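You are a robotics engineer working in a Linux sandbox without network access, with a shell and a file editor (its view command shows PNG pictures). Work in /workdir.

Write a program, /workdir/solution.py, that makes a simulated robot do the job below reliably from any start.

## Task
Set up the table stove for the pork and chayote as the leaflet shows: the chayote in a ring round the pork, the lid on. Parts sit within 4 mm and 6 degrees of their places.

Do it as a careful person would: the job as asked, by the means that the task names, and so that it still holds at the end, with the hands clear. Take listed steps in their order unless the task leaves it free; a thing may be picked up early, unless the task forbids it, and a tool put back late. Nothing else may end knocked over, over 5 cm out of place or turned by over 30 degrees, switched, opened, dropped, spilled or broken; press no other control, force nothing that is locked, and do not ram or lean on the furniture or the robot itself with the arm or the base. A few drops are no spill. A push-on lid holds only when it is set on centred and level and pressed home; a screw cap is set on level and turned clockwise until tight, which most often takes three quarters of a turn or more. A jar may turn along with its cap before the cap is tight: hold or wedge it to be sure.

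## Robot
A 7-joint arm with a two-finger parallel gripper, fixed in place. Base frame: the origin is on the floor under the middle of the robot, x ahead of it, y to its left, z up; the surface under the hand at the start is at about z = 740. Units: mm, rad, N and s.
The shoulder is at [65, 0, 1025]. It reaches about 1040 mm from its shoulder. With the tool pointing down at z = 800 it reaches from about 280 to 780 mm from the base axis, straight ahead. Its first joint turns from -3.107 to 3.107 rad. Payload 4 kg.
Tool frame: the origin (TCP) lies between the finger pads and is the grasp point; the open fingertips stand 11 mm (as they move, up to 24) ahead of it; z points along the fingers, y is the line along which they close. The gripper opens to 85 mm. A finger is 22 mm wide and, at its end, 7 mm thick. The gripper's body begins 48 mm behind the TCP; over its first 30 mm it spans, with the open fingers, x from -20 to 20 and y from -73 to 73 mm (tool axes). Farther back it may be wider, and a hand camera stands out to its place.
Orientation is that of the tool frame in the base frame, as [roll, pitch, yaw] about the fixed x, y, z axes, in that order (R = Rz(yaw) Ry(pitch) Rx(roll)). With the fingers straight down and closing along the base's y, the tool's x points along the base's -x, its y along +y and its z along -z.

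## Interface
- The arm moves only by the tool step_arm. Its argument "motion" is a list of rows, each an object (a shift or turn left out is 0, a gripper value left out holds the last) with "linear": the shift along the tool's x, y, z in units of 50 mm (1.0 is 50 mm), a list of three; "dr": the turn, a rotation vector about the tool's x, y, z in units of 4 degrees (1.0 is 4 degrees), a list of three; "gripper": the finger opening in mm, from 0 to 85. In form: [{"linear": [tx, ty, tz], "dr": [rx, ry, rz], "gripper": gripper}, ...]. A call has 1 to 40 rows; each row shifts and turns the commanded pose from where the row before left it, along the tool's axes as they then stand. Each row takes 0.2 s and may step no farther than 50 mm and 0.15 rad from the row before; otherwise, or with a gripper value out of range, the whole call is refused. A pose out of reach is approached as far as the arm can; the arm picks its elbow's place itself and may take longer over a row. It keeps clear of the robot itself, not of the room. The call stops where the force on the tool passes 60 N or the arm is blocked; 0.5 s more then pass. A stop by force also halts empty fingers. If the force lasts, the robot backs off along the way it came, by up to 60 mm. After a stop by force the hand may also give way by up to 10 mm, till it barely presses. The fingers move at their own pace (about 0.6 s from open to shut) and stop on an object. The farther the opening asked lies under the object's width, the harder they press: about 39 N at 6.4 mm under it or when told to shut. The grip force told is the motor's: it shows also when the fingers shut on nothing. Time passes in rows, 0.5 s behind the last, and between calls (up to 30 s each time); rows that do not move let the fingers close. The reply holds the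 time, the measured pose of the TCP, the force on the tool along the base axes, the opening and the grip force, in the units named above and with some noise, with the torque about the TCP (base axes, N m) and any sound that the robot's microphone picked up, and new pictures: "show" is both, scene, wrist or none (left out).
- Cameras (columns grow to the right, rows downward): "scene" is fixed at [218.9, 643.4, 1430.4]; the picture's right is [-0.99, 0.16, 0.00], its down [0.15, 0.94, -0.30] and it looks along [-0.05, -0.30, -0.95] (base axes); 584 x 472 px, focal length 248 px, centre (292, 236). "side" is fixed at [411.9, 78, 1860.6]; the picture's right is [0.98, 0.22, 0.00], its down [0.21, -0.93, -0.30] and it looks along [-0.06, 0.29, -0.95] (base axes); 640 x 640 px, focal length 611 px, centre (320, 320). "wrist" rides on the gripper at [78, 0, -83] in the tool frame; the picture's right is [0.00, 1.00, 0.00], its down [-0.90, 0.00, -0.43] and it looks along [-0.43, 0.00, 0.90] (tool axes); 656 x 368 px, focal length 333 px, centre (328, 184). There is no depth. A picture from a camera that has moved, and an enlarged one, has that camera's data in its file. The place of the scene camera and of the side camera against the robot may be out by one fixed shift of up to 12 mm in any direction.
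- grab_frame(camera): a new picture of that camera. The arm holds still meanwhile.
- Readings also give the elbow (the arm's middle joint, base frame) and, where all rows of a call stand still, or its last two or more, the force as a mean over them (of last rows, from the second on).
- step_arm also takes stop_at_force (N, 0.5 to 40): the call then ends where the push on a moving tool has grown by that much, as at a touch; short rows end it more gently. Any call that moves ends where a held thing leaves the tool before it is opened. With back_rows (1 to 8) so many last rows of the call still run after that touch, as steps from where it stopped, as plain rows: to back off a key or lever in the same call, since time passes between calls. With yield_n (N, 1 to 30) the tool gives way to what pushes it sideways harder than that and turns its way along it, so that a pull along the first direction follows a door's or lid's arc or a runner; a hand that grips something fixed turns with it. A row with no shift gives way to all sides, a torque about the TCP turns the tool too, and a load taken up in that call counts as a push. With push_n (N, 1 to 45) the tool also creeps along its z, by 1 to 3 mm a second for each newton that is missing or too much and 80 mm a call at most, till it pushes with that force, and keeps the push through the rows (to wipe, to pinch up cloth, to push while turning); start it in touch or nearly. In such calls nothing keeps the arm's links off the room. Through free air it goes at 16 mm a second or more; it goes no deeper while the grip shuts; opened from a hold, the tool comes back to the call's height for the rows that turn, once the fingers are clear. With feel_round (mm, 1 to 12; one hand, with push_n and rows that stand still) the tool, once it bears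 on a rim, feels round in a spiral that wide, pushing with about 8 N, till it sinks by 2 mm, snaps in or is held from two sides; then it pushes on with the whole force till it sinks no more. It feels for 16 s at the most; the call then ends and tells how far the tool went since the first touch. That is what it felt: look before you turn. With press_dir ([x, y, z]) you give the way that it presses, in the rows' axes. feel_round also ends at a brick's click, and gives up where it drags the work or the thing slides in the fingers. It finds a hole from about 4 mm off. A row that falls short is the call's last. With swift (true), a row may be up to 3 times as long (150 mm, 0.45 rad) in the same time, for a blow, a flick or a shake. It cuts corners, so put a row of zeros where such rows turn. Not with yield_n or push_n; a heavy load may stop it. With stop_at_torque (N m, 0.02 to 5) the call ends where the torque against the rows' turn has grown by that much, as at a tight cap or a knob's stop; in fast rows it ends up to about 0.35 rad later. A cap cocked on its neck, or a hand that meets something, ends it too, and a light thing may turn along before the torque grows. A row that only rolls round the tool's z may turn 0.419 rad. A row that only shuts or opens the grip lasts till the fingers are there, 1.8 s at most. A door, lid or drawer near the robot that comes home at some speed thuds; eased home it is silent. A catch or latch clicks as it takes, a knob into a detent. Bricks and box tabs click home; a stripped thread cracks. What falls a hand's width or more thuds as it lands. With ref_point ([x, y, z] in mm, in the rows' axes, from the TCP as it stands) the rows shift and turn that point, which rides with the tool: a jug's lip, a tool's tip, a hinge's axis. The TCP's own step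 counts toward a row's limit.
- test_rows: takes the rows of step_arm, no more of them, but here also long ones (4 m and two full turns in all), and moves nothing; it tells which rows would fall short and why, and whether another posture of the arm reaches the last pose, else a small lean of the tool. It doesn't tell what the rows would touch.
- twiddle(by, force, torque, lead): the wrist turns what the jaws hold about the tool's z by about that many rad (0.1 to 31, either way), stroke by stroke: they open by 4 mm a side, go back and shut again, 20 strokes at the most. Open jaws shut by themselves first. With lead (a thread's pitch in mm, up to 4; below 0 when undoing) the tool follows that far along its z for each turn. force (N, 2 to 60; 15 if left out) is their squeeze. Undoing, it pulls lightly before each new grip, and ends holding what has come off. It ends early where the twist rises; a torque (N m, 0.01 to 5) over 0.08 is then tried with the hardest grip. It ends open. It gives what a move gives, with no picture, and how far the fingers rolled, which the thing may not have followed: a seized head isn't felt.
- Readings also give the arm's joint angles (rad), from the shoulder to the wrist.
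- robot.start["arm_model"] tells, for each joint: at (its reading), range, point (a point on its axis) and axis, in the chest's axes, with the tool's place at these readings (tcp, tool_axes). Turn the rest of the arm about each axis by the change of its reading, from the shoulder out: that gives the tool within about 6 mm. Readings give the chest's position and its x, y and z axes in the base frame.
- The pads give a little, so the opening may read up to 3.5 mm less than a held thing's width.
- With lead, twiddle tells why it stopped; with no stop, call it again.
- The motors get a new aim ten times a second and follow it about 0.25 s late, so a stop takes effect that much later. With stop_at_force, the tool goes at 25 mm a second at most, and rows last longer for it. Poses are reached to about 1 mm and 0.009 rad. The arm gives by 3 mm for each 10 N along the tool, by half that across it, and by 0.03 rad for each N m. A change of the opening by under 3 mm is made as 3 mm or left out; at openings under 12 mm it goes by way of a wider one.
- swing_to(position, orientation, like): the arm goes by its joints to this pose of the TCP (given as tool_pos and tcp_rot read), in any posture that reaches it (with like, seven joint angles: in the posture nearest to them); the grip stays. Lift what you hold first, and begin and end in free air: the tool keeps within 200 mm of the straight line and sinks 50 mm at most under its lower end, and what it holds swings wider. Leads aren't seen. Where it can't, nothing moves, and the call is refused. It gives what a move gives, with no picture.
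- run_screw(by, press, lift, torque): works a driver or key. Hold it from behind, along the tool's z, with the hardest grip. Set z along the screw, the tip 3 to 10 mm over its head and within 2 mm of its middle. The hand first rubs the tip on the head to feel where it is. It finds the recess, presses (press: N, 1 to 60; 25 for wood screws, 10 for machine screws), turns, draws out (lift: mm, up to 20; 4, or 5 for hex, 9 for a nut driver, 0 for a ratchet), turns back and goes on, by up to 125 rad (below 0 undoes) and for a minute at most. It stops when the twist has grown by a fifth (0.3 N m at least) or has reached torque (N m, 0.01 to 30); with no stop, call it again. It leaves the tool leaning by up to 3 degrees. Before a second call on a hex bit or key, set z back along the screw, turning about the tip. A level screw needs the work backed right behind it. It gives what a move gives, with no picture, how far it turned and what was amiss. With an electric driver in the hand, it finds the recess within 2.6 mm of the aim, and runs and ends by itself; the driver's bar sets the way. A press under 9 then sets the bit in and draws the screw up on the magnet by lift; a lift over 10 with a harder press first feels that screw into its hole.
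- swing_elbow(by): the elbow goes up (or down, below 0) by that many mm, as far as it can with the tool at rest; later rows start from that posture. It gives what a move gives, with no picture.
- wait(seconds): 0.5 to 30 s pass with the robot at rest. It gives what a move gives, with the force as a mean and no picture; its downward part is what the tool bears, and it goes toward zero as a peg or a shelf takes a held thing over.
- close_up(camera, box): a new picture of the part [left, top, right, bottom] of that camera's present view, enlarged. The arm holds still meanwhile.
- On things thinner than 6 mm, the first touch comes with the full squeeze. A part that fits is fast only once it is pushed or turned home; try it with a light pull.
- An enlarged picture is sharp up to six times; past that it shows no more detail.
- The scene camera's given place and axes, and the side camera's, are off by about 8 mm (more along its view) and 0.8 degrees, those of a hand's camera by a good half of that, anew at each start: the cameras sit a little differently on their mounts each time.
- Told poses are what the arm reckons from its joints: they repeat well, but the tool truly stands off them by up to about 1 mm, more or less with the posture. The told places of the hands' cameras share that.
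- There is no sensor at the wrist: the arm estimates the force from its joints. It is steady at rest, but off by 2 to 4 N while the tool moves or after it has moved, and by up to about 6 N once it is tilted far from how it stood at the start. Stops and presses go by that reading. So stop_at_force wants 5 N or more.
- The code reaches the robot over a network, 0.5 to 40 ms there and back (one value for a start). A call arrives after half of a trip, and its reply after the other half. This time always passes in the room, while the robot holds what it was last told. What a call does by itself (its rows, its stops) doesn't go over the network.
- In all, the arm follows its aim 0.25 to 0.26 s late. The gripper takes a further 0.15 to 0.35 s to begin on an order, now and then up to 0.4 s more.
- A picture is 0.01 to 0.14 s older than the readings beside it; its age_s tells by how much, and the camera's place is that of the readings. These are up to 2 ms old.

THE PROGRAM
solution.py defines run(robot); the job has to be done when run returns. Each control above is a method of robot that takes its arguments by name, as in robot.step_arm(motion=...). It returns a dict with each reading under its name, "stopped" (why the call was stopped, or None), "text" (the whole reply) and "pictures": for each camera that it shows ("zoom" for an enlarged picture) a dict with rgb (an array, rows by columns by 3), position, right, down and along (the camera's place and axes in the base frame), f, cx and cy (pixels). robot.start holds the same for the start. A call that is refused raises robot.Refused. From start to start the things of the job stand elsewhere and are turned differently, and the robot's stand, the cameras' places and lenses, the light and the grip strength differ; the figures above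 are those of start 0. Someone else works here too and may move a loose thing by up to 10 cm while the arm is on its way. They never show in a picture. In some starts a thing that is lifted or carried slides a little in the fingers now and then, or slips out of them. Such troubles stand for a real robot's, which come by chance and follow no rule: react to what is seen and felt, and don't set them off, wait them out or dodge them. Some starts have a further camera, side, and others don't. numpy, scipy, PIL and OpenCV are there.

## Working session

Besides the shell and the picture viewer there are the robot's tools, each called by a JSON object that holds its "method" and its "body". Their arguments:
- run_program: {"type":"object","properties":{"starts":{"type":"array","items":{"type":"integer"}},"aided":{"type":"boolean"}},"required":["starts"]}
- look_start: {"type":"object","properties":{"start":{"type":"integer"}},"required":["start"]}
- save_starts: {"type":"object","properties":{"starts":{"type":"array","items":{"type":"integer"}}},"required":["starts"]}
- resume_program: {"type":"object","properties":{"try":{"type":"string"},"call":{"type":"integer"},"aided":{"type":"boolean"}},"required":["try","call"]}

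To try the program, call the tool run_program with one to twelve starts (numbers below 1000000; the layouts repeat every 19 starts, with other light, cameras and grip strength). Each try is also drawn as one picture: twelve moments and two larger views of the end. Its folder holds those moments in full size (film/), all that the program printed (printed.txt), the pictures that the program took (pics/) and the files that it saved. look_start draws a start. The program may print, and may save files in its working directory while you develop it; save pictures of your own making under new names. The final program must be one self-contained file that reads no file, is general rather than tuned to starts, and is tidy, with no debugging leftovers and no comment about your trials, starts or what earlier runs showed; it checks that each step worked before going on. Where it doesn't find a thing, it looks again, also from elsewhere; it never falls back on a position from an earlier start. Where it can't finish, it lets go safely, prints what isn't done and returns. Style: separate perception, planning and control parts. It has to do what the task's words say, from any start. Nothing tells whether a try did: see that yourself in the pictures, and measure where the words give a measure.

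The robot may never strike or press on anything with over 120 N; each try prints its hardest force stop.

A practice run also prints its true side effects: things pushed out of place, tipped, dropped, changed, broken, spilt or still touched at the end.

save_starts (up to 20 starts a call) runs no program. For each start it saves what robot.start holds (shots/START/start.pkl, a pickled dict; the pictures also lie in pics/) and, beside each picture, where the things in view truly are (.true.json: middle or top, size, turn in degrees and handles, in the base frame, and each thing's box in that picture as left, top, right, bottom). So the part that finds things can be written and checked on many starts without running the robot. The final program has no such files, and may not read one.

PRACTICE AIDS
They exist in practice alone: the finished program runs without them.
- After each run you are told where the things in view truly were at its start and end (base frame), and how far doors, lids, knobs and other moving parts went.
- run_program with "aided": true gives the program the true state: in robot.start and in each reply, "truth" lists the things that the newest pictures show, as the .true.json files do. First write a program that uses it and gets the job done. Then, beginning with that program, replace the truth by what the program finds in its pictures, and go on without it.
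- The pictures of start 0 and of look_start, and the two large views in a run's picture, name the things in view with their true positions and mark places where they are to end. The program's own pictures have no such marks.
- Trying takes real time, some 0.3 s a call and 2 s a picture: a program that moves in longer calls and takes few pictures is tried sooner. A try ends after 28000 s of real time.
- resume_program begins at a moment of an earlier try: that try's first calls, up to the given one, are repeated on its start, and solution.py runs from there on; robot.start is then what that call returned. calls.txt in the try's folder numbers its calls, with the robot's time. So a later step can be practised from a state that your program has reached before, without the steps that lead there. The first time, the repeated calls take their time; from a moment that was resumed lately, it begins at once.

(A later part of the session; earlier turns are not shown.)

```bash
cd /workdir; sed -n 1,520p solution.py
```

```text
"""Sets up the table stove as its leaflet shows.

Cartridge, cover, pan support, burner head, pan, eight chayote pieces in a ring, three pork
pieces inside it, lid. Each part is found with the hand camera, fitted with a model of its
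outline, picked, checked in the hand, set down and measured again in its place.

Sections: geometry, models, perception, planning, control, job.
Lengths are in mm and angles in degrees unless a name says otherwise; a pose is a 4 x 4 matrix.
"""
from contextlib import suppress
from dataclasses import dataclass, field
from functools import cached_property, lru_cache
from itertools import product

import cv2
import numpy as np
from numpy.linalg import inv, norm
from scipy import ndimage
from scipy.spatial import ConvexHull
from scipy.spatial.transform import Rotation


# ======================================================================================
# Geometry
# ======================================================================================

def frame(axes, origin):
    pose = np.eye(4)
    pose[:3, :3], pose[:3, 3] = axes, origin
    return pose


def shift(x=0.0, y=0.0, z=0.0):
    return frame(np.eye(3), (x, y, z))


def turn(x=0.0, y=0.0, z=0.0):
    """The turn by a rotation vector."""
    return frame(cv2.Rodrigues(np.radians([x, y, z]))[0], 0)


def upright(x, y, z, yaw=0.0):
    return shift(x, y, z) @ turn(z=yaw)


def apply(pose, points):
    return np.asarray(points, float) @ pose[:3, :3].T + pose[:3, 3]


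def nudged(pose, step):
    """The pose after a step (shift, rotation vector) along its own axes."""
    return pose @ shift(*step[:3]) @ turn(*step[3:])


def step_between(start, end):
    change = inv(start) @ end
    return np.r_[change[:3, 3], Rotation.from_matrix(change[:3, :3]).as_rotvec(degrees=True)]


def levers(pose, hinges):
    """As columns, the pose's step for one degree about each hinge (a point and a direction)."""
    points, directions = apply(inv(pose), hinges[:, 0]), hinges[:, 1] @ pose[:3, :3]
    return np.c_[np.radians(np.cross(points, directions)), directions].T


def apart(a, b):
    """Distance and angle between two poses."""
    step = step_between(a, b)
    return norm(step[:3]), norm(step[3:])


def tilt(pose):
    return np.degrees(np.arccos(np.clip(pose[2, 2], -1, 1)))


def heading(vector):
    return np.degrees(np.arctan2(vector[1], vector[0]))


def wrapped(angle):
    return (angle + 180) % 360 - 180


def ramp(value, zero, one):
    return np.clip((value - zero) / (one - zero), 0, 1)


def box(x0, x1, y0, y1, z0, z1):
    return np.array(list(product((x0, x1), (y0, y1), (z0, z1))), float)


def bevelled_box(x0, x1, y0, y1, z0, z1, bevel):
    inset = bevel * np.array([[0, 0, 1, -1, 1, -1], [1, -1, 0, 0, 1, -1], [1, -1, 1, -1, 0, 0]])
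    return np.vstack([box(*limits) for limits in inset + (x0, x1, y0, y1, z0, z1)])


def rectangle(x0, x1, y0, y1, z):
    return np.array([(x0, y0, z), (x1, y0, z), (x1, y1, z), (x0, y1, z)], float)


def circle(radius, z, x=0.0, sides=48):
    angles = np.arange(sides) * 2 * np.pi / sides
    return np.c_[x + radius * np.cos(angles), radius * np.sin(angles), np.full(sides, z)]


def lathe(profile, x=0.0, sides=32):
    return np.vstack([circle(radius, z, x, sides) for radius, z in profile])


def grid(xs, ys, z):
    return np.array(list(product(xs, ys, [z])), float)


class Body:
    """A union of convex solids, each given by its corners."""

    def __init__(self, solids):
        self.hulls = [ConvexHull(corners) for corners in solids]
        self.planes = [np.unique(hull.equations.round(4), axis=0) for hull in self.hulls]
        self.corners = np.vstack(solids)

    def surface(self, spacing):
        """Points spread over the solids' faces."""
        points = [self.corners]
        for hull in self.hulls:
            for a, b, c in hull.points[hull.simplices]:
                n = int(np.ceil(max(norm(b - a), norm(c - a)) / spacing))
                i, j = np.nonzero(np.add.outer(np.arange(n + 1), np.arange(n + 1)) <= n)
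                points.append(a + np.outer(i / n, b - a) + np.outer(j / n, c - a))
        points = np.vstack(points)
        cells = np.round(points / (0.7 * spacing)) @ (1e8, 1e4, 1)
        return points[np.unique(cells, return_index=True)[1]]

    def distance(self, points):
        """A lower bound of each point's distance from the body; negative inside."""
        return np.min([(points @ p[:, :3].T + p[:, 3]).max(-1) for p in self.planes], axis=0)

    def hides(self, points, eye, margin):
        """Which points the body, grown by the margin, hides from the eye."""
        hidden = np.zeros(len(points), bool)
        for planes in self.planes:
            at_point = points @ planes[:, :3].T + planes[:, 3] - margin
            fall = at_point - (planes[:, :3] @ eye + planes[:, 3] - margin)
            crossing = at_point / np.where(abs(fall) < 1e-9, 1e-9, fall)
            enter = np.where(fall >= 0, crossing, 0).max(1, initial=0)
            leave = np.where(fall < 0, crossing, 1).min(1, initial=1)
            hidden |= enter < leave
        return hidden


class Outline:
    """Short pieces of edge that show in a picture: rims of convex solids, and sharp loops."""

    def __init__(self, solids, loops=(), spacing=5.0):
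        edges = []
        for corners in solids:
            hull = ConvexHull(corners)
            for i, others in enumerate(hull.neighbors):
                for j in others[others > i]:
                    normals = hull.equations[[i, j], :3]
                    if normals[0] @ normals[1] < 0.9999:
                        a, b = corners[np.intersect1d(hull.simplices[i], hull.simplices[j])]
                        edges.append((a, b, normals))
        for loop in loops:
            edges += [(a, b, np.zeros((2, 3))) for a, b in zip(loop, np.roll(loop, 1, axis=0))]
        pieces = []
        for a, b, normals in edges:
            n = max(1, round(norm(b - a) / spacing))
            pieces += [(a + (b - a) * (k + 0.5) / n, (b - a) / n, *normals) for k in range(n)]
        self.points, self.spans, self.left, self.right = np.swapaxes(pieces, 0, 1)

    def facing(self, eye):
        """Middles and spans of the pieces that are edges as seen from the eye."""
        sight = eye - self.points
        on_rim = (sight * self.left).sum(1) * (sight * self.right).sum(1) <= 0
        return self.points[on_rim], self.spans[on_rim]


# ======================================================================================
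# Models: the parts, their places on the leaflet, the hand
# ======================================================================================

TABLE = 740.0       # rough height of the table; the stove's fit gives the exact one
BOARD = 10.0        # thickness of the boards that the parts lie on


@dataclass(frozen=True)
class Colour:
    hue: float          # Lab hue
    leeway: float       # how far the hue may differ
    strength: float     # least chroma, as a share of the lightness


@dataclass(eq=False)
class Kind:
    name: str
    body: Body
    outline: Outline
    face: float                     # height of what shows best from above
    colour: Colour = None
    paint: np.ndarray = None        # points that have the colour
    period: float = 360.0           # the yaw after which it looks the same
    spin_axis: int = None           # the axis about which it is round
    lookalikes: list = ()           # turns after which it looks nearly the same
    fair_fit: float = 0.5           # share of its outline that close views have to show
    soft: bool = False

    @cached_property
    def cloud(self):
        return self.body.surface(2.5 if self.soft else 5.0)

    def bottom(self, pose):
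        return apply(pose, self.body.corners)[:, 2].min()

    def resting(self, pose, height):
        """The pose, raised or lowered till its lowest point is at that height."""
        return shift(z=height - self.bottom(pose)) @ pose


TEAL = Colour(185, 40, 0.10)
HOB = -50.0         # x of the burner's axis in the stove's frame


def stove_kind():
    """Origin on the table; x towards the cartridge bay, y away from the knob."""
    housing, bay = box(-142.4, 42.4, -92.4, 92.4, 6.3, 81.1), box(30, 142, -92.4, 92.4, 6.3, 33.5)
    fittings = [box(80, 112, -83.7, -70, 30, 56.5), box(-10, 30, -106.5, -92, 22, 62),
                box(135, 138.5, -88, 88, 32, 40), lathe([(14.2, 70), (14.2, 87)], HOB, 12)]
    loops = [rectangle(-142.4, 42.4, -92.4, 92.4, 81.1), circle(72.3, 81.1, HOB, 72),
             circle(14.2, 87, HOB, 24), rectangle(80, 112, -83.7, -70, 56.5)]
    paint = grid(range(-130, 140, 12), range(-80, 81, 16), 81)
    quarter_turns = [upright(HOB, 0, 0, yaw) @ shift(-HOB) for yaw in (90, 180, 270)]
    return Kind("stove", Body([housing, bay] + fittings), Outline([housing, bay], loops), 80,
                TEAL, paint, lookalikes=quarter_turns)


def cartridge_kind():
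    """Origin in the middle; the valve points along -y."""
    lying = turn(x=-90)
    profiles = ([(32.8, 65.2), (33.3, 57.6), (33.3, -31.6), (27.8, -42.1), (16.4, -49)],
                [(16, -49), (16, -54.2)], [(2.8, -54.2), (2.8, -65)])
    solids = [apply(lying, lathe(profile)) for profile in profiles]
    bands = [apply(lying, circle(33.3, y, sides=32)) for y in (-27, 3, 27.5, 57.6)]
    paint = grid(range(-24, 25, 6), (-21, -15, -9, -3, 34, 40, 46, 52), 25)
    return Kind("gas cartridge", Body(solids), Outline(solids, bands), 18, Colour(57, 16, 0.55),
                paint, spin_axis=1, lookalikes=[turn(z=180)])


def cover_kind():
    """Origin in the middle of its lower edge; the grip bar is on the +x side."""
    solids = [box(-48.8, 48.8, -92.3, 92.3, 0, 49.5), bevelled_box(12, 26, -25, 25, 48.5, 65, 2)]
    loops = [rectangle(-48.8, 48.8, -92.3, 92.3, 49.5)]
    paint = grid(range(-40, 41, 8), range(-80, 81, 8), 49.5)
    paint = paint[(abs(paint[:, 0] - 19) > 14) | (abs(paint[:, 1]) > 30)]
    return Kind("cartridge cover", Body(solids), Outline(solids, loops), 49.5, TEAL, paint,
                lookalikes=[turn(z=180)])


def support_kind():
    """Origin under the middle of the ring; the arms lie on the diagonals."""
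    foot = [(r, y, z) for y in (-2.9, 2.9) for r, z in ((51, 5.6), (68, 5.6), (68, 34), (40, 34))]
    solids = [apply(turn(z=yaw), piece) for yaw in range(45, 360, 90)
              for piece in (box(40, 85.6, -2.9, 2.9, 33, 41.5), foot)]
    solids.append(lathe([(70.9, 0), (70.9, 5.6)], sides=64))
    return Kind("pan support", Body(solids), Outline(solids, [circle(30.3, 5.6)], 4), 8,
                period=90, lookalikes=[turn(z=a) for a in range(10, 90, 10)], fair_fit=0.38)


def burner_kind():
    solids = [lathe([(26.8, 0), (27.5, 11), (27.5, 13), (24.6, 16)])]
    paint = lathe([(7, 16), (14, 16), (21, 16)], sides=12)
    return Kind("burner head", Body(solids), Outline(solids, [circle(24.6, 16, sides=32)]), 13,
                Colour(82, 20, 0.55), paint, period=1, spin_axis=2)


def pan_kind():
    """Origin under the middle of the bowl; the handle points along -y."""
    profile = [(91.5, 0), (102.3, 9.5), (110.2, 59), (107.4, 61.7)]
    section = [(r, 0, z) for r, z in profile]
    wall = [np.vstack([apply(turn(z=yaw + side), section) for side in (0, 15)])
            for yaw in range(0, 360, 15)]
    handle = [bevelled_box(-13.5, 13.5, -244.6, -134.3, 45.7, 59.9, 3.8),
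              box(-10.8, 10.8, -135, -107.6, 45, 53)]
    floor = lathe([(91.5, 0), (95, 4.5)], sides=24)
    outline = Outline([lathe(profile, sides=64)] + handle, [circle(108.8, 62.4, sides=64)])
    return Kind("pan", Body(wall + handle + [floor]), outline, 60)


def lid_kind():
    knob = lathe([(15.1, 38.3), (17.6, 40.8), (17.6, 49.7), (15.1, 52.2)])
    glass = lathe([(100, 6), (100, 11.1), (55, 22), (10, 26)], sides=24)
    rim = lathe([(104, 0), (112, 6), (112, 10.4)], sides=24)
    loops = [circle(112, 10.4, sides=96), circle(100.6, 11.1, sides=96)]
    return Kind("lid", Body([knob, glass, rim]), Outline([knob], loops), 10, period=1, spin_axis=2)


def food_kind(name, corners, colour):
    """Origin in the middle; x along the piece."""
    solids = [np.array(corners)]
    return Kind(name, Body(solids), Outline(solids, spacing=2.0), 0, colour, soft=True)


STOVE, CARTRIDGE, COVER, SUPPORT = stove_kind(), cartridge_kind(), cover_kind(), support_kind()
BURNER, PAN, LID = burner_kind(), pan_kind(), lid_kind()
CHAYOTE = food_kind("chayote piece", [
    (-19.7, -13.7, -13.4), (20.5, -16.3, -13.4), (15.2, 12.7, -13.4), (-15.2, 15.4, -13.4),
    (-13.9, -10.7, 13.0), (6.2, -12.2, 9.6), (15.0, -4.0, 7.2), (12.7, 9.2, 6.5),
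    (-11.1, 10.3, 10.9)], Colour(117, 22, 0.13))
PORK = food_kind("pork piece", [
    (-17.2, -8.2, 5.5), (-18.0, 10.4, -5.2), (-18.5, 9.3, 3.8), (17.9, -8.1, -4.5),
    (18.2, -10.3, 5.5), (14.5, 11.5, -2.0), (16.3, 8.7, 5.7), (-12.2, -12.8, -5.9),
    (-13.6, -12.4, 4.0), (-14.3, 11.4, -6.1), (-8.6, 13.3, 5.1), (11.9, -13.9, -6.9),
    (16.7, -12.0, 5.4), (10.2, 13.3, -5.4), (10.3, 13.2, 4.8), (-16.3, -11.1, -5.7),
    (-10.3, -11.2, 7.8), (-13.2, 10.0, -8.2), (-12.5, 9.0, 6.9), (16.8, -10.8, -6.0),
    (12.1, -10.6, 8.2), (15.0, 10.2, -8.2), (14.8, 11.4, 3.2), (0.7, 14.2, 0.3),
    (1.8, -14.0, 4.0), (0.0, 0.0, 8.5), (17.3, 4.1, 3.1), (-18.4, 1.7, 0.8),
    (-12.0, -9.0, -8.2), (12.0, -10.0, -8.2)], Colour(18, 30, 0.17))

PAN_PLACE = upright(HOB, 0, 112, -50)
PAN_FLOOR = 117.0


def ring(kind, radius, angles):
    return [kind.resting(upright(HOB, 0, 0, a) @ upright(radius, 0, 0, 90), PAN_FLOOR + 0.4)
            for a in angles]


# The leaflet's steps: each kind of part with its places in the stove's frame.
STEPS = [
    (CARTRIDGE, [upright(96, -1, 45)]),
    (COVER, [upright(93.5, 0, 33.7)]),
    (SUPPORT, [upright(HOB, 0, 70)]),
    (BURNER, [upright(HOB, 0, 80)]),
    (PAN, [PAN_PLACE]),
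    (CHAYOTE, ring(CHAYOTE, 67.7, (90, 135, 45, 180, 0, 225, 315, 270))),
    (PORK, ring(PORK, 27.0, (90, 210, 330))),
    (LID, [upright(HOB, 0, 168)]),
]

SHOULDER = np.array([60.0, 0.0, 1025.0])
UPPER_ARM, FOREARM, HAND_LENGTH = 421.0, 314.0, 310.0
DOWN = turn(x=180)                                              # fingers down, camera ahead
CAMERA = shift(77, 0, -83) @ turn(y=-25.5) @ turn(z=90)         # roughly, in the tool's frame


def fingertip(gap):
    """How far the fingertips stand ahead of the tool's origin."""
    return np.sqrt(57 ** 2 - (gap / 2 - 5.2) ** 2) - 32.3


@lru_cache(maxsize=None)
def fingers(gap):
    """Both fingers with their links, in the tool's frame."""
    y, z = gap / 2, fingertip(gap)
    link = np.radians(34) - np.arcsin((y - 5.2) / 57)
    joint_y, joint_z = 30.6 + 31.7 * np.cos(link), -83 + 31.7 * np.sin(link)
    pad = [(y, z), (y + 7.5, z), (y + 13, z - 6), (y + 15, z - 40), (y, z - 40)]
    knuckle = [(y + 2, z - 37), (y + 15, z - 37), (y + 29, z - 45), (y + 32, z - 50),
               (joint_y + 7, joint_z), (joint_y + 4, joint_z - 9), (25, -90), (8, -75)]
    return Body([np.array([(x, side * a, b) for a, b in section for x in (-half, half)])
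                 for side in (-1, 1) for section, half in ((pad, 11), (knuckle, 18))])


PALM = Body([
    box(-20, 20, -35, 35, -80, -60), box(-38, 38, -42, 42, -145, -78),
    box(-66, -30, -28, 28, -155, -95), box(30, 80, -50, 50, -195, -135),
    apply(CAMERA, box(-22, 22, -22, 22, -32, 0)), lathe([(48, -135), (52, -340)], sides=10)])


# ======================================================================================
# Perception
# ======================================================================================

FAR, NEAR = (9, 6, 4, 2.5, 1.5, 1), (3, 2, 1.2, 0.8)    # how far edges are sought, pass by pass
LEVEL = (20, 20, 10, 1e-3, 1e-3, 20)                    # spread of a fit that must not tilt
SLIDE = (20, 20, 1e-3, 1e-3, 1e-3, 20)                  # and of one that keeps its height, too


@dataclass(eq=False)
class Thing:
    kind: Kind
    pose: np.ndarray
    placed: bool = False
    failed_grasps: list = field(default_factory=list)

    @property
    def origin(self):
        return self.pose[:3, 3]

    @property
    def corners(self):
        return apply(self.pose, self.kind.body.corners)

    @property
    def middle(self):
        corners = self.corners
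        return (corners.min(0) + corners.max(0)) / 2

    @property
    def alternatives(self):
        """Its pose, and those that it may be mistaken for."""
        return [self.pose] + [self.pose @ change for change in self.kind.lookalikes]

    def update(self, pose):
        """Takes a new measurement; grasps that failed get a new chance if it has moved."""
        if apart(self.pose, pose)[0] > 4:
            self.failed_grasps.clear()
        self.pose = pose

    def distance(self, points):
        return self.kind.body.distance(apply(inv(self.pose), points))

    def hides(self, points, eye):
        back = inv(self.pose)
        return self.kind.body.hides(apply(back, points), apply(back, eye), 0)


@dataclass
class Calibration:
    """What the readings do not tell: the camera's seat, the joints' zeros, the colour cast."""
    seat: np.ndarray = field(default_factory=lambda: shift(*CAMERA[:3, :3].T @ CAMERA[:3, 3]))
    zeros: np.ndarray = field(default_factory=lambda: np.zeros(5))
    gains: np.ndarray = field(default_factory=lambda: np.ones(3))

    @property
    def deviation(self):
        return np.r_[step_between(Calibration().seat, self.seat), self.zeros]

    def adjust(self, step):
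        deviation = self.deviation + step
        self.seat, self.zeros = nudged(Calibration().seat, deviation[:6]), deviation[6:]

    def balance(self, views):
        """Takes the commonest of the greyish colours for grey."""
        pixels = np.vstack([view.rgb[::4, ::4].reshape(-1, 3) for view in views])
        logs = np.log(pixels[(pixels.min(1) > 70) & (pixels.max(1) < 245)].astype(float))
        tints, cast = logs - logs.mean(1, keepdims=True), np.zeros(3)
        for radius in (0.2, 0.14, 0.1, 0.07):
            greyish = tints[norm(tints - cast, axis=1) < radius]
            cast = np.median(greyish, axis=0) if len(greyish) else cast
        self.gains = np.exp(cast.min() - cast)


class View:
    """A picture of the hand camera, with the hand as it stood."""

    def __init__(self, picture, told_tool, hinges, gap, calibration):
        self.rgb, self.calibration = np.asarray(picture["rgb"]), calibration
        self.fingers = fingers(round(np.clip(gap, 0, 85)))
        axes = np.array([picture["right"], picture["down"], picture["along"]]).T
        self.anchor = frame(Rotation.from_matrix(axes).as_matrix(), told_tool[:3, 3])
        self.camera_levers = levers(self.anchor @ calibration.seat, hinges)
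        self.told_tool, self.tool_levers = told_tool, levers(told_tool, hinges)
        self.focal, self.centre = picture["f"], np.array([picture["cx"], picture["cy"]]) - 0.5
        self.size = np.array(self.rgb.shape[1::-1])
        self._blurred = {}

    @property
    def tool(self):
        return nudged(self.told_tool, self.tool_levers @ self.calibration.zeros)

    @property
    def camera(self):
        told = self.anchor @ self.calibration.seat
        return nudged(told, self.camera_levers @ self.calibration.zeros)

    @property
    def eye(self):
        return self.camera[:3, 3]

    def project(self, points):
        local = apply(inv(self.camera), points)
        return local[..., :2] / np.maximum(local[..., 2:], 1) * self.focal + self.centre

    def scale(self, point):
        """Pixels per mm at the point."""
        return self.focal / max(30, apply(inv(self.camera), point)[2])

    def frames(self, points):
        pixels = self.project(points)
        return ((pixels > 3) & (pixels < self.size - 4)).all(-1)

    def sees(self, points, things=()):
        seen = self.frames(points)
        screens = [(self.fingers, self.tool, 2.0)] + [(t.kind.body, t.pose, 0.5) for t in things]
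        for body, pose, margin in screens:
            if seen.any():
                back = inv(pose)
                seen[seen] = ~body.hides(apply(back, points[seen]), apply(back, self.eye), margin)
        return seen

    def lab(self, blur):
        if blur not in self._blurred:
            balanced = (self.rgb * self.calibration.gains / 255).astype(np.float32)
            lab = cv2.cvtColor(balanced, cv2.COLOR_RGB2Lab)
            self._blurred[blur] = cv2.GaussianBlur(lab, (0, 0), blur)
        return self._blurred[blur]

    def likeness(self, colour):
        """0 to 1 for each pixel."""
        light, a, b = np.moveaxis(self.lab(0.8), 2, 0)
        off = abs(wrapped(np.degrees(np.arctan2(b, a)) - colour.hue))
        strength = np.hypot(a, b) / (light + 16) / colour.strength
        return ramp(off, colour.leeway + 4, colour.leeway - 4) * ramp(strength, 0.75, 1.25)

    @cached_property
    def unobstructed(self):
        mask = np.ones(self.rgb.shape[:2], np.float32)
        for hull in self.fingers.hulls:
            pixels = self.project(apply(self.tool, hull.points)).astype(np.int32)
            cv2.fillConvexPoly(mask, cv2.convexHull(pixels), 0)
        return cv2.erode(mask, np.ones((11, 11)), borderType=cv2.BORDER_CONSTANT, borderValue=0)


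def sample(image, pixels, border=cv2.BORDER_REPLICATE):
    return cv2.remap(image, pixels.astype(np.float32), None, cv2.INTER_LINEAR, borderMode=border)


class EdgeMatch:
    """For each visible piece of a part's outline, the likeliest edge near it in one view."""
```

```bash
cd /workdir; sed -n 520,1080p solution.py
```

```text
    """For each visible piece of a part's outline, the likeliest edge near it in one view."""

    def __init__(self, view, points, spans, pose, reach):
        self.view, self.points = view, points
        pixels = view.project(apply(pose, points))
        along = view.project(apply(pose, points + spans)) - pixels
        self.scale = view.scale(apply(pose, points.mean(0)))
        self.lengths = norm(along, axis=1) / self.scale
        along /= norm(along, axis=1, keepdims=True) + 1e-9
        self.normals = along[:, ::-1] * (-1, 1)

        window = max(2.0, reach * self.scale)
        blur = 0.8 if window < 7 else 1.6 if window < 18 else 3.2
        stride = blur / 1.6
        offsets = stride * np.arange(-int(2 * window / stride) - 2, int(2 * window / stride) + 3)
        across = pixels[:, None] + self.normals[:, None] * offsets[:, None]
        profiles = np.mean([sample(view.lab(blur), across + along[:, None] * blur * k)
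                            for k in (-3, -1, 1, 3)], axis=0) * (0.6, 1, 1)
        slopes = norm(profiles[:, 2:] - profiles[:, :-2], axis=2)
        before, at, after, offsets = slopes[:, :-2], slopes[:, 1:-1], slopes[:, 2:], offsets[2:-2]
        is_peak = (at > before) & (at >= after)
        merit = is_peak * np.sqrt(at) * np.exp(-0.5 * (offsets / window) ** 2)
        best = np.arange(len(points)), merit.argmax(1)
        bend = np.minimum(before[best] - 2 * at[best] + after[best], -1e-6)
        between = np.clip((before[best] - after[best]) / (2 * bend), -1, 1)
        found = offsets[best[1]] + stride * between
        self.edges = pixels + self.normals * found[:, None]
        self.trust = ramp(at[best], 0.5, 2.5) * (merit[best] > 0)

    def misses(self, pose):
        pixels = self.view.project(apply(pose, self.points))
        return ((pixels - self.edges) * self.normals).sum(1) / self.scale

    def jacobian(self, pose):
        """How the misses change with a step of the part, and with one of the calibration."""
        relative = inv(self.view.camera) @ pose
        local = apply(relative, self.points)
        pull = np.c_[self.normals, -(self.normals * local[:, :2]).sum(1) / local[:, 2]]
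        pull *= self.view.focal / self.scale / local[:, 2:]
        own = pull @ relative[:3, :3]
        camera = -np.c_[pull, np.radians(np.cross(local, pull))]
        zeros = camera @ self.view.camera_levers
        return np.c_[own, np.radians(np.cross(self.points, own)), camera, zeros]

    def found_length(self, pose):
        tolerance = max(0.6, 1.0 / self.scale)
        return self.lengths @ (self.trust * ramp(abs(self.misses(pose)) / tolerance, 1.5, 0.5))


def match_edges(kind, pose, views, reach, others):
    others = [thing for thing in others if thing.distance(pose[:3, 3]) < 170]
    matches = []
    for view in views:
        eye = apply(inv(pose), view.eye)
        points, spans = kind.outline.facing(eye)
        seen = view.sees(apply(pose, points), others)
        seen[seen] = ~kind.body.hides(points[seen], eye, -0.6)
        if seen.sum() >= 6:
            matches.append(EdgeMatch(view, points[seen], spans[seen], pose, reach))
    return matches


def normal_equations(matches, pose, reach):
    """Robust least squares for a step of the part (first six) and of the calibration."""
    normal, slope = np.zeros((17, 17)), np.zeros(17)
    for match in matches:
        misses, jacobian = match.misses(pose), match.jacobian(pose)
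        noise = max(0.4 * reach, 0.5 / match.scale)
        weights = match.trust * match.lengths / 10 / (noise ** 2 + misses ** 2)
        normal += jacobian.T * weights @ jacobian
        slope += jacobian.T @ (weights * misses)
    return normal, slope


def fit(kind, guess, views, reaches=NEAR, others=(), spread=(20, 20, 10, 8, 8, 20)):
    """Moves the part's outline onto the views' edges; returns the pose and the share found.

    The spread tells how far the guess may be off, along and about each of the part's axes.
    """
    firmness = np.array(spread, float) ** -2
    if kind.spin_axis is not None:
        firmness[3 + kind.spin_axis] = 1e6
    pose, matches = guess, []
    for reach in reaches:
        matches = match_edges(kind, pose, views, reach, others)
        for _ in range(4):
            normal, slope = normal_equations(matches, pose, reach)
            slope = slope[:6] + firmness * step_between(guess, pose)
            pose = nudged(pose, -np.linalg.solve(normal[:6, :6] + np.diag(firmness), slope))
    visible = sum(match.lengths.sum() for match in matches)
    return pose, sum(match.found_length(pose) for match in matches) / (visible + 10)


def calibrate(things, views, reaches):
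    """Fits the views' calibration together with the poses of the things."""
    calibration, firmness = views[0].calibration, np.repeat((6, 0.8, 0.12), (3, 3, 5)) ** -2
    for reach in reaches:
        matches = [match_edges(t.kind, t.pose, views, reach, set(things) - {t}) for t in things]
        for _ in range(4):
            total, pull, responses = np.diag(firmness), firmness * calibration.deviation, []
            for thing, found in zip(things, matches):
                normal, slope = normal_equations(found, thing.pose, reach)
                tipping = 1e8 if tilt(thing.pose) < 0.1 else 0.02
                give = inv(normal[:6, :6] + np.diag([0.01, 0.01, 0.05, tipping, tipping, 0.01]))
                responses.append((give @ slope[:6], give @ normal[:6, 6:]))
                total += normal[6:, 6:] - normal[6:, :6] @ give @ normal[:6, 6:]
                pull += slope[6:] - normal[6:, :6] @ give @ slope[:6]
            step = -np.linalg.solve(total, pull)
            calibration.adjust(step)
            for thing, (own, coupled) in zip(things, responses):
                thing.pose = nudged(thing.pose, -own - coupled @ step)


def colour_share(kind, pose, views):
    """How much of the part shows its colour; 1 for a part that has none of its own."""
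    if kind.colour is None:
        return 1.0
    points = apply(pose, 0.6 * kind.body.corners if kind.soft else kind.paint)
    shares = [sample(view.likeness(kind.colour), view.project(points[seen])[None])[0]
              for view in views for seen in [view.sees(points)] if seen.any()]
    return np.concatenate(shares).mean() if shares else 0.0


class TopView:
    """The views laid onto a level plane."""
    CELL = 3.0

    def __init__(self, views, middle, radius, height):
        steps = np.arange(-radius, radius, self.CELL)
        x, y = np.meshgrid(middle[0] + steps, middle[1] + steps)
        self.points = np.dstack([x, y, np.full(x.shape, height)])
        self.views, self.pixels = views, [view.project(self.points) for view in views]
        self.weights = []
        for view, pixels in zip(views, self.pixels):
            steepness = (view.eye[2] - height) / norm(self.points - view.eye, axis=2)
            shown = sample(view.unobstructed, pixels, cv2.BORDER_CONSTANT)
            self.weights.append(shown * steepness ** 8)

    def _blend(self, maps):
        total = sum(weight * image for weight, image in zip(self.weights, maps))
        return total / (sum(self.weights) + 1e-3)

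    def likeness(self, colour):
        return self._blend([sample(view.likeness(colour), pixels)
                            for view, pixels in zip(self.views, self.pixels)]).astype(np.float32)

    def edges(self):
        """Edges as complex numbers whose angle is twice their normal's."""
        maps = []
        for view, pixels in zip(self.views, self.pixels):
            dy, dx = np.gradient(sample(view.lab(0.8), pixels), axis=(0, 1))
            maps.append(((dx + 1j * dy) ** 2).sum(2) / ((dx ** 2 + dy ** 2).sum(2) + 16))
        return self._blend(maps)


def peaks(score, spacing, count):
    """Indices of the highest local maxima."""
    rows, columns = np.nonzero((score == ndimage.maximum_filter(score, spacing)) & (score > 0.05))
    order = np.argsort(-score[rows, columns])[:count]
    return list(zip(rows[order], columns[order]))


def rough_poses(kind, views, middle, radius, floor):
    """Where the part's outline and colour, as seen from above, agree best with the views."""
    lift = floor - kind.bottom(np.eye(4))
    top = TopView(views, middle, radius, lift + kind.face)
    eye = np.array([0, 0, 3000.0])
    points, spans = kind.outline.facing(eye)
    seen = ~kind.body.hides(points, eye, -0.6)
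    points, along = points[seen], spans[seen, 0] + 1j * spans[seen, 1]
    normals = -along ** 2 / (abs(along) + 1e-9) / abs(along).sum()
    edges = top.edges()
    likeness = top.likeness(kind.colour) if kind.colour else None
    half = int(1.3 * norm(points[:, :2], axis=1).max() / top.CELL) + 4

    def agreement(image, spots, weights, yaw):
        kernel = np.zeros((2 * half + 1, 2 * half + 1), np.float32)
        x, y, _ = np.round(apply(turn(z=yaw), spots) / top.CELL).astype(int).T + half
        np.add.at(kernel, (y, x), weights)
        return cv2.filter2D(image.astype(np.float32), -1, cv2.GaussianBlur(kernel, (0, 0), 0.8),
                            borderType=cv2.BORDER_CONSTANT)

    best, best_yaw = np.zeros(edges.shape), np.zeros(edges.shape)
    for yaw in np.arange(0, kind.period, 4):
        turned = normals * np.exp(2j * np.radians(yaw))
        score = (agreement(edges.real, points, turned.real, yaw)
                 + agreement(edges.imag, points, turned.imag, yaw))
        if kind.colour:
            weights = np.r_[np.full(len(kind.paint), 0.6 / len(kind.paint)),
                            np.full(len(points), -0.4 / len(points))]
            score += agreement(likeness, np.vstack([kind.paint, 1.3 * points]), weights, yaw)
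        best_yaw[score > best], best = yaw, np.maximum(best, score)
    return [upright(*top.points[cell][:2], lift, best_yaw[cell]) for cell in peaks(best, 15, 6)]


def best_fit(kind, guesses, views, others):
    best, best_rank = (None, 0.0), 0.0
    for guess in guesses:
        pose, share = fit(kind, guess, views, FAR, others)
        coloured = colour_share(kind, pose, views)
        if coloured > 0.25 and share * (1 + coloured) > best_rank:
            best, best_rank = (pose, share), share * (1 + coloured)
    return best


def levelled(kind, pose, share, views, others):
    """The fit of the part lying level, if that explains the views about as well."""
    if tilt(pose) < 14:
        guess = upright(*pose[:3, 3], heading(pose[:, 0]))
        level, level_share = fit(kind, guess, views, NEAR, others, LEVEL)
        if level_share > share - (0.07 if kind.soft else 0.02):
            return level, max(share, level_share)
    return pose, share


def is_free(kind, pose, others):
    """Whether the part could lie there beside the other things."""
    core = apply(pose, 0.6 * kind.cloud[::40] + 0.4 * kind.cloud.mean(0))
    return all((thing.distance(core) < -2).mean() < 0.15 for thing in others)


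def find_part(kind, views, middle, radius, floors, others):
    """A rough pose of a rigid part, or None."""
    guesses = [pose for floor in floors for pose in rough_poses(kind, views, middle, radius, floor)
               if is_free(kind, pose, others)]
    pose, share = best_fit(kind, guesses, views, others)
    return pose if share > 0.75 * kind.fair_fit else None


def measure_part(thing, views, others):
    """The pose of a rigid part by close views of where it was, or None."""
    kind = thing.kind
    radius = norm(kind.body.corners, axis=1).max() + 50
    fresh = rough_poses(kind, views, thing.origin, radius, kind.bottom(thing.pose))[:1]
    fresh = [pose for pose in fresh if norm(pose[:2, 3] - thing.origin[:2]) < 40]
    pose, _ = best_fit(kind, thing.alternatives + fresh, views, others)
    if pose is None:
        return None
    pose, share = levelled(kind, *fit(kind, pose, views, NEAR, others), views, others)
    return pose if share > kind.fair_fit else None


def glimpse(thing, view, others):
    """The pose of a part at the fingers by one view, or None if it is not about where expected."""
    def merit(found):
        return found[1] - np.dot(apart(found[0], thing.pose), (0.015, 0.012))

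    slides = [(0, 0, 0), (0, 0, -5), (0, 0, -10), 5 * view.tool[:3, 0], -5 * view.tool[:3, 0]]
    tries = [(thing.pose, (1.5, 1, 0.8)), (thing.pose, (5, 3) + NEAR)]
    tries += [(shift(*slide) @ thing.pose, (3,) + NEAR) for slide in slides]
    pose, share = max((fit(thing.kind, guess, [view], reaches, others, (3, 3, 2, 3, 3, 6))
                       for guess, reaches in tries), key=merit)
    return pose if share > 0.6 * thing.kind.fair_fit else None


def food_spots(kind, views, middle, radius, floor):
    """Middles of the patches that have a food's colour and about its size."""
    top = TopView(views, middle, radius, floor + 12)
    likeness = top.likeness(kind.colour)
    score = cv2.GaussianBlur(likeness, (0, 0), 3) - cv2.GaussianBlur(likeness, (0, 0), 14)
    return [top.points[cell] for cell in peaks(score, 9, 24) if score[cell] > 0.3]


class Silhouettes:
    """A food's patches of colour in close views, as maps of the distance from their borders."""

    def __init__(self, kind, views, middle):
        self.kind, self.views, self.maps = kind, views, []
        for view in views:
            mask = (view.likeness(kind.colour) > 0.5).astype(np.uint8)
            mask = cv2.morphologyEx(mask, cv2.MORPH_CLOSE, np.ones((5, 5)))
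            holes, _ = ndimage.label(mask == 0)
            mask[np.bincount(holes.ravel())[holes] < 120 * view.scale(middle) ** 2] = 1
            mask = cv2.morphologyEx(mask, cv2.MORPH_OPEN, np.ones((5, 5)))
            distance = (cv2.distanceTransform(1 - mask, cv2.DIST_L2, 5)
                        - cv2.distanceTransform(mask, cv2.DIST_L2, 5))
            distance = cv2.GaussianBlur(np.clip(distance, -200, 200), (0, 0), 1.5)
            dy, dx = np.gradient(distance)
            self.maps.append(np.dstack([distance / np.float32(view.scale(middle)), dx, dy]))

    def settle(self, rotations, origin):
        """Fits a piece from each of many orientations at once; returns the poses, best first."""
        origins = np.tile(origin, (len(rotations), 1))
        directions = circle(1, 0, sides=14)[:, :2]
        for softness in (8, 6, 4, 3, 2, 2, 1.5, 1.5):
            corners = self.kind.body.corners @ rotations.transpose(0, 2, 1)
            normal, slope = np.diag([1, 1, 1, 60 * softness, 60 * softness, 30 * softness]), 0
            cost = length = 0
            for view, distances in zip(self.views, self.maps):
                outermost = (view.project(corners + origins[:, None]) @ directions.T).argmax(1)
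                a = np.take_along_axis(corners, outermost[..., None], 1)
                sides = np.roll(a, 1, axis=1) - a
                rim = np.concatenate([a + t * sides for t in (0.1, 0.5, 0.9)], axis=1)
                lengths = np.tile(norm(sides @ view.camera[:3, :2], axis=2), 3)
                found = sample(distances, view.project(rim + origins[:, None]))
                misses, pull = found[..., 0], found[..., 1:] @ view.camera[:3, :2].T
                jacobian = np.concatenate([pull, np.cross(rim, pull)], axis=2)
                weights = lengths / (1 + (misses / softness) ** 2)
                weighted = (jacobian * weights[..., None]).transpose(0, 2, 1)
                normal, slope = normal + weighted @ jacobian, slope + weighted @ misses[..., None]
                cost, length = cost + (weights * misses ** 2).sum(1), length + lengths.sum(1)
            steps = -np.linalg.solve(normal, slope)[..., 0]
            origins = origins + steps[:, :3]
            rotations = Rotation.from_rotvec(steps[:, 3:]).as_matrix() @ rotations
        return [frame(rotations[k], origins[k]) for k in np.argsort(cost / length)]


def distinct(poses, count):
    kept = []
    for pose in poses:
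        if len(kept) < count and all(apart(pose, other)[1] > 12 for other in kept):
            kept.append(pose)
    return kept


LEVEL_TURNS = np.array([turn(z=yaw)[:3, :3] for yaw in range(0, 360, 15)])
ALL_TURNS = Rotation.random(500, random_state=0).as_matrix()


def find_food(kind, views, spot, others):
    """The pose of the piece at the spot, however it lies, and the share of its outline found."""
    silhouettes = Silhouettes(kind, views, spot)
    pose, share = None, 0.0
    for turns, count in ((LEVEL_TURNS, 4), (ALL_TURNS, 8)):
        for guess in distinct(silhouettes.settle(turns, spot), count):
            candidate, found = fit(kind, guess, views, NEAR, others)
            candidate, found = levelled(kind, candidate, found, views, others)
            found *= ramp(colour_share(kind, candidate, views), 0.3, 0.6)
            found -= 0.06 * tilt(candidate) / 180
            if found > share and is_free(kind, candidate, others):
                pose, share = candidate, found
        if share > 0.78 and tilt(pose) < 5:
            break
    return pose, share


def measure_food(piece, views, others):
    """The pose of a piece by close views, or None; it is sought afresh if it fits badly."""
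    kind = piece.kind
    pose, share = levelled(kind, *fit(kind, piece.pose, views, NEAR, others), views, others)
    if share < 0.72:
        fresh, fresh_share = find_food(kind, views, piece.origin, others)
        if fresh_share > (share + 0.1 * piece.placed if share > kind.fair_fit else share):
            pose, share = fresh, fresh_share
    return pose if share > kind.fair_fit and colour_share(kind, pose, views) > 0.4 else None


# ======================================================================================
# Planning
# ======================================================================================

OVERHEAD = TABLE + 290      # the tool clears everything on the table at this height
APPROACH = 55.0             # length of the last, straight stretch to a part
SQUEEZE = 4.3               # how far under its width food is gripped


def wrist(tool):
    """The wrist's place, from the shoulder."""
    return apply(tool, (0, 0, -HAND_LENGTH)) - SHOULDER


def lean_and_yaw(tool):
    """Splits the tool's orientation into a lean (a level rotation vector) and a yaw."""
    axis = np.array([tool[1, 2], -tool[0, 2], 0])
    lean = axis / max(norm(axis), 1e-9) * (180 - tilt(tool))
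    return lean, heading((turn(*-lean) @ tool)[:, 0])


def wrist_twist(tool):
    return wrapped(lean_and_yaw(tool)[1] - heading(wrist(tool)))


def posture(tool, swivel=0.0):
    """The joint angles for the pose, with the elbow that far to the right of straight up."""
    def twist_bend_twist(link):
        first, bend = heading(link[:, 2]), tilt(link)
        return first, bend, heading((inv(turn(z=first) @ turn(y=bend)) @ link)[:, 0])

    reach = wrist(tool)
    cosine = (reach @ reach - UPPER_ARM ** 2 - FOREARM ** 2) / (2 * UPPER_ARM * FOREARM)
    bend = np.arccos(np.clip(cosine, -1, 1))
    rise = np.arctan2(FOREARM * np.sin(bend), UPPER_ARM + FOREARM * np.cos(bend))
    shoulder, elbow = np.degrees([np.arctan2(norm(reach[:2]), reach[2]) - rise, bend])
    upper_arm = turn(*swivel * reach / norm(reach)) @ turn(z=heading(reach)) @ turn(y=shoulder)
    first = twist_bend_twist(upper_arm) if swivel else (heading(reach), shoulder, 0)
    last = twist_bend_twist(inv(upper_arm @ turn(y=elbow)) @ tool @ turn(z=180))
    return np.array([*first, elbow, *last]) * (1, 1, -1, 1, -1, 1, -1)


def strain(tool):
    """0 for an easy pose, more towards the arm's limits, infinite beyond them."""
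    reach = norm(wrist(tool))
    if not 256 < reach < 727 or norm(wrist(tool)[:2]) < 180:
        return np.inf
    joints, twist = posture(tool), wrist_twist(tool)
    twist = max(abs(twist), abs(twist + wrapped(joints[6] - twist)))
    if twist > 167 + 20 * ramp(reach, 720, 620) or joints[5] > 112:
        return np.inf
    return (3 * ramp(reach, 705, 727) + 2 * ramp(reach, 285, 256) + 4 * ramp(twist, 140, 185)
            + 3 * ramp(abs(joints[4]), 60, 120) + twist / 400)


def way(start, end, pace, swivel, twist=0.0):
    """Poses along the straight line, turning the way round that keeps the last joint in range."""
    (lean0, yaw0), (lean1, _) = lean_and_yaw(start), lean_and_yaw(end)
    twist0 = twist + wrapped(wrist_twist(start) - twist)
    yaw = wrist_twist(end) - twist0
    yaw = wrapped(yaw) if abs(wrapped(yaw)) < 25 and abs(twist0 + wrapped(yaw)) < 192 else yaw
    yaw += wrapped(heading(wrist(end)) - heading(wrist(start)))
    line = end[:3, 3] - start[:3, 3]
    n = int(np.ceil(max(1, norm(line) / pace, (abs(yaw) + norm(lean1 - lean0)) / swivel)))
    return [shift(*start[:3, 3] + t * line) @ turn(*lean0 + t * (lean1 - lean0))
            @ turn(z=yaw0 + t * yaw) @ DOWN for t in np.arange(1, n + 1) / n]


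def raised(tool, height):
    """The pose at that height or above, drawn in towards the robot as far as its reach asks."""
    tool = shift(z=max(0.0, height - tool[2, 3])) @ tool
    reach = wrist(tool)
    level = norm(reach[:2])
    excess = max(0.0, level - np.sqrt(724 ** 2 - reach[2] ** 2))
    return shift(*-excess * reach[:2] / level) @ tool


def viewpoint(target, beyond, left, yaw=0.0, height=OVERHEAD):
    """The tool's pose for a view of the target, as near as the arm allows to the one asked.

    The camera stands beyond and left of the target by those angles, as seen from the robot.
    """
    outward = turn(z=heading(target - SHOULDER))
    for change in sorted(range(-48, 49, 4), key=abs):
        lean = outward @ turn(-left, beyond + change)
        tool = lean @ turn(z=yaw) @ DOWN @ turn(y=17)
        offset = apply(tool, CAMERA[:3, 3])
        distance = (height + offset[2] - target[2]) / lean[2, 2]
        tool = shift(*target + distance * lean[:3, 2] - offset) @ tool
        if strain(tool) < 3:
            return tool
    return None


class Scene:
    """What is known to be on the table."""

    def __init__(self):
        self.things = []
        self.level_spots = []       # where parts lay level before they were taken

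    def all(self, *kinds):
        return [thing for thing in self.things if thing.kind in kinds]

    def others(self, thing):
        return [other for other in self.things if other is not thing]

    def lacks(self, kind):
        return len(self.all(kind)) < len(dict(STEPS)[kind])

    @property
    def stove(self):
        return self.all(STOVE)[0]

    @property
    def table(self):
        return self.stove.origin[2]

    @property
    def hob(self):
        """The middle of the pan's floor, once the pan is in its place."""
        return apply(self.stove.pose, (HOB, 0, PAN_FLOOR))

    def vacate(self, kind, pose):
        """Notes the spot that a part was taken from, if it lay level on a board."""
        board = self.table + BOARD
        level = tilt(pose) < 1 and abs(kind.bottom(pose) - board) < 2.5
        if level and kind not in (CARTRIDGE, COVER):
            self.level_spots.append(np.r_[pose[:2, 3], board])

    def obstacles(self, thing):
        """Points on all other things, and on a slope behind the stove that shields the leaflet."""
        slope = [(x, 105 + 0.45 * z, min(z, 255))
                 for x in range(-270, 271, 12) for z in range(0, 520, 12)]
        return np.vstack([apply(self.stove.pose, slope)]
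                         + [apply(other.pose, other.kind.cloud) for other in self.others(thing)])

    def in_the_way(self, thing, goal):
        """Loose things that lie where the part is to go."""
        points = apply(goal, thing.kind.cloud[::3])
        return [other for other in self.others(thing)
                if (other.kind.soft or not other.placed) and other.distance(points).min() < -0.5]

    def is_bare(self, thing):
        """Whether most of the part shows from above."""
        hidden = [other.hides(thing.corners, thing.origin + (0, 0, 1000))
                  for other in self.others(thing) if other.kind is not STOVE]
        return np.any(hidden, axis=0).mean() < 0.3

    def could_lie_at(self, spot):
        x, y, z = apply(inv(self.stove.pose), spot)
        borne = z < 40 or any(thing.distance(spot) < 30 for thing in self.things)
        return borne and (y < 150 or abs(x) > 330) and norm(spot[:2] - SHOULDER[:2]) < 900


@dataclass(eq=False)
class Grasp:
    pose: np.ndarray    # the tool in the part's frame
    width: float
    opening: float
    closing: float
    cost: float

    @property
    def spot(self):
        """The middle of where the pads touch, in the part's frame."""
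        return apply(self.pose, (0, 0, fingertip(self.width) - 8))

    @property
    def release(self):
        return self.width + (5.5 if self.width > 20 else 10)


def rigid_grasps(seats, width, openings, pitches=(0, 6, 12, 18, 25, 33)):
    """Each seat is a cost and a frame at the fingertips, with y along the closing line."""
    grasps = []
    for (cost, seat), flip, pitch in product(seats, (0, 180), {*pitches, *-np.array(pitches)}):
        corner_dip = 11 * np.sin(np.radians(abs(pitch)))
        tips = seat @ upright(0, 0, corner_dip, flip) @ DOWN @ turn(y=pitch)
        pose = tips @ shift(z=-fingertip(width))
        looks_away = pose[:3, 0] @ seat[:3, 3] > 30
        grasps += [Grasp(pose, width, opening, 0, cost + abs(pitch) / 8 + 2 * k + looks_away)
                   for k, opening in enumerate(openings)]
    return grasps


def food_grasps(kind, middle, closings, depths):
    """Grasps from all round; each closing line is a cost, a yaw and a roll."""
    skin, grasps = kind.body.surface(0.8), []
    for (cost, yaw, roll), flip, pitch, (k, depth) in product(
            closings, (0, 180), (-7, 7, *range(-165, 181, 15)), enumerate(depths)):
        seat = upright(*middle, yaw) @ turn(x=roll) @ turn(z=flip)
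        tips = seat @ DOWN @ turn(y=pitch) @ shift(z=depth)
        x, y, z = apply(inv(tips), skin).T
        between = y[(abs(x) < 11) & (z < 0)]
        width = np.ptp(between)
        pose = tips @ shift(0, between.min() + width / 2, -fingertip(width))
        closing = width - SQUEEZE - 0.4 * ramp(abs(pitch), 7, 30)
        awkward = cost + min(abs(pitch), 60) / 8 + k
        grasps += [Grasp(pose, width, width + spare, closing, awkward + tight)
                   for spare, tight in ((11, 0), (6, 1.5))]
    return grasps


@lru_cache(maxsize=None)
def grasps_of(kind):
    if kind is CARTRIDGE:
        seats = [(abs(y - 12) / 8 + abs(roll) / 10, turn(y=roll) @ upright(0, y, -2.5, 90))
                 for y in (12, -2, 28) for roll in (0, -3, 3, -8, 8, -15, 15, -30, 30)]
        return rigid_grasps(seats, 66.6, (85, 75))
    if kind is COVER:
        return rigid_grasps([(0, upright(19, 0, 52.5, 90))], 14, (38,))
    if kind is SUPPORT:
        seats = [(0, turn(z=a) @ shift(53, 0, 18)) for a in range(45, 360, 90)]
```

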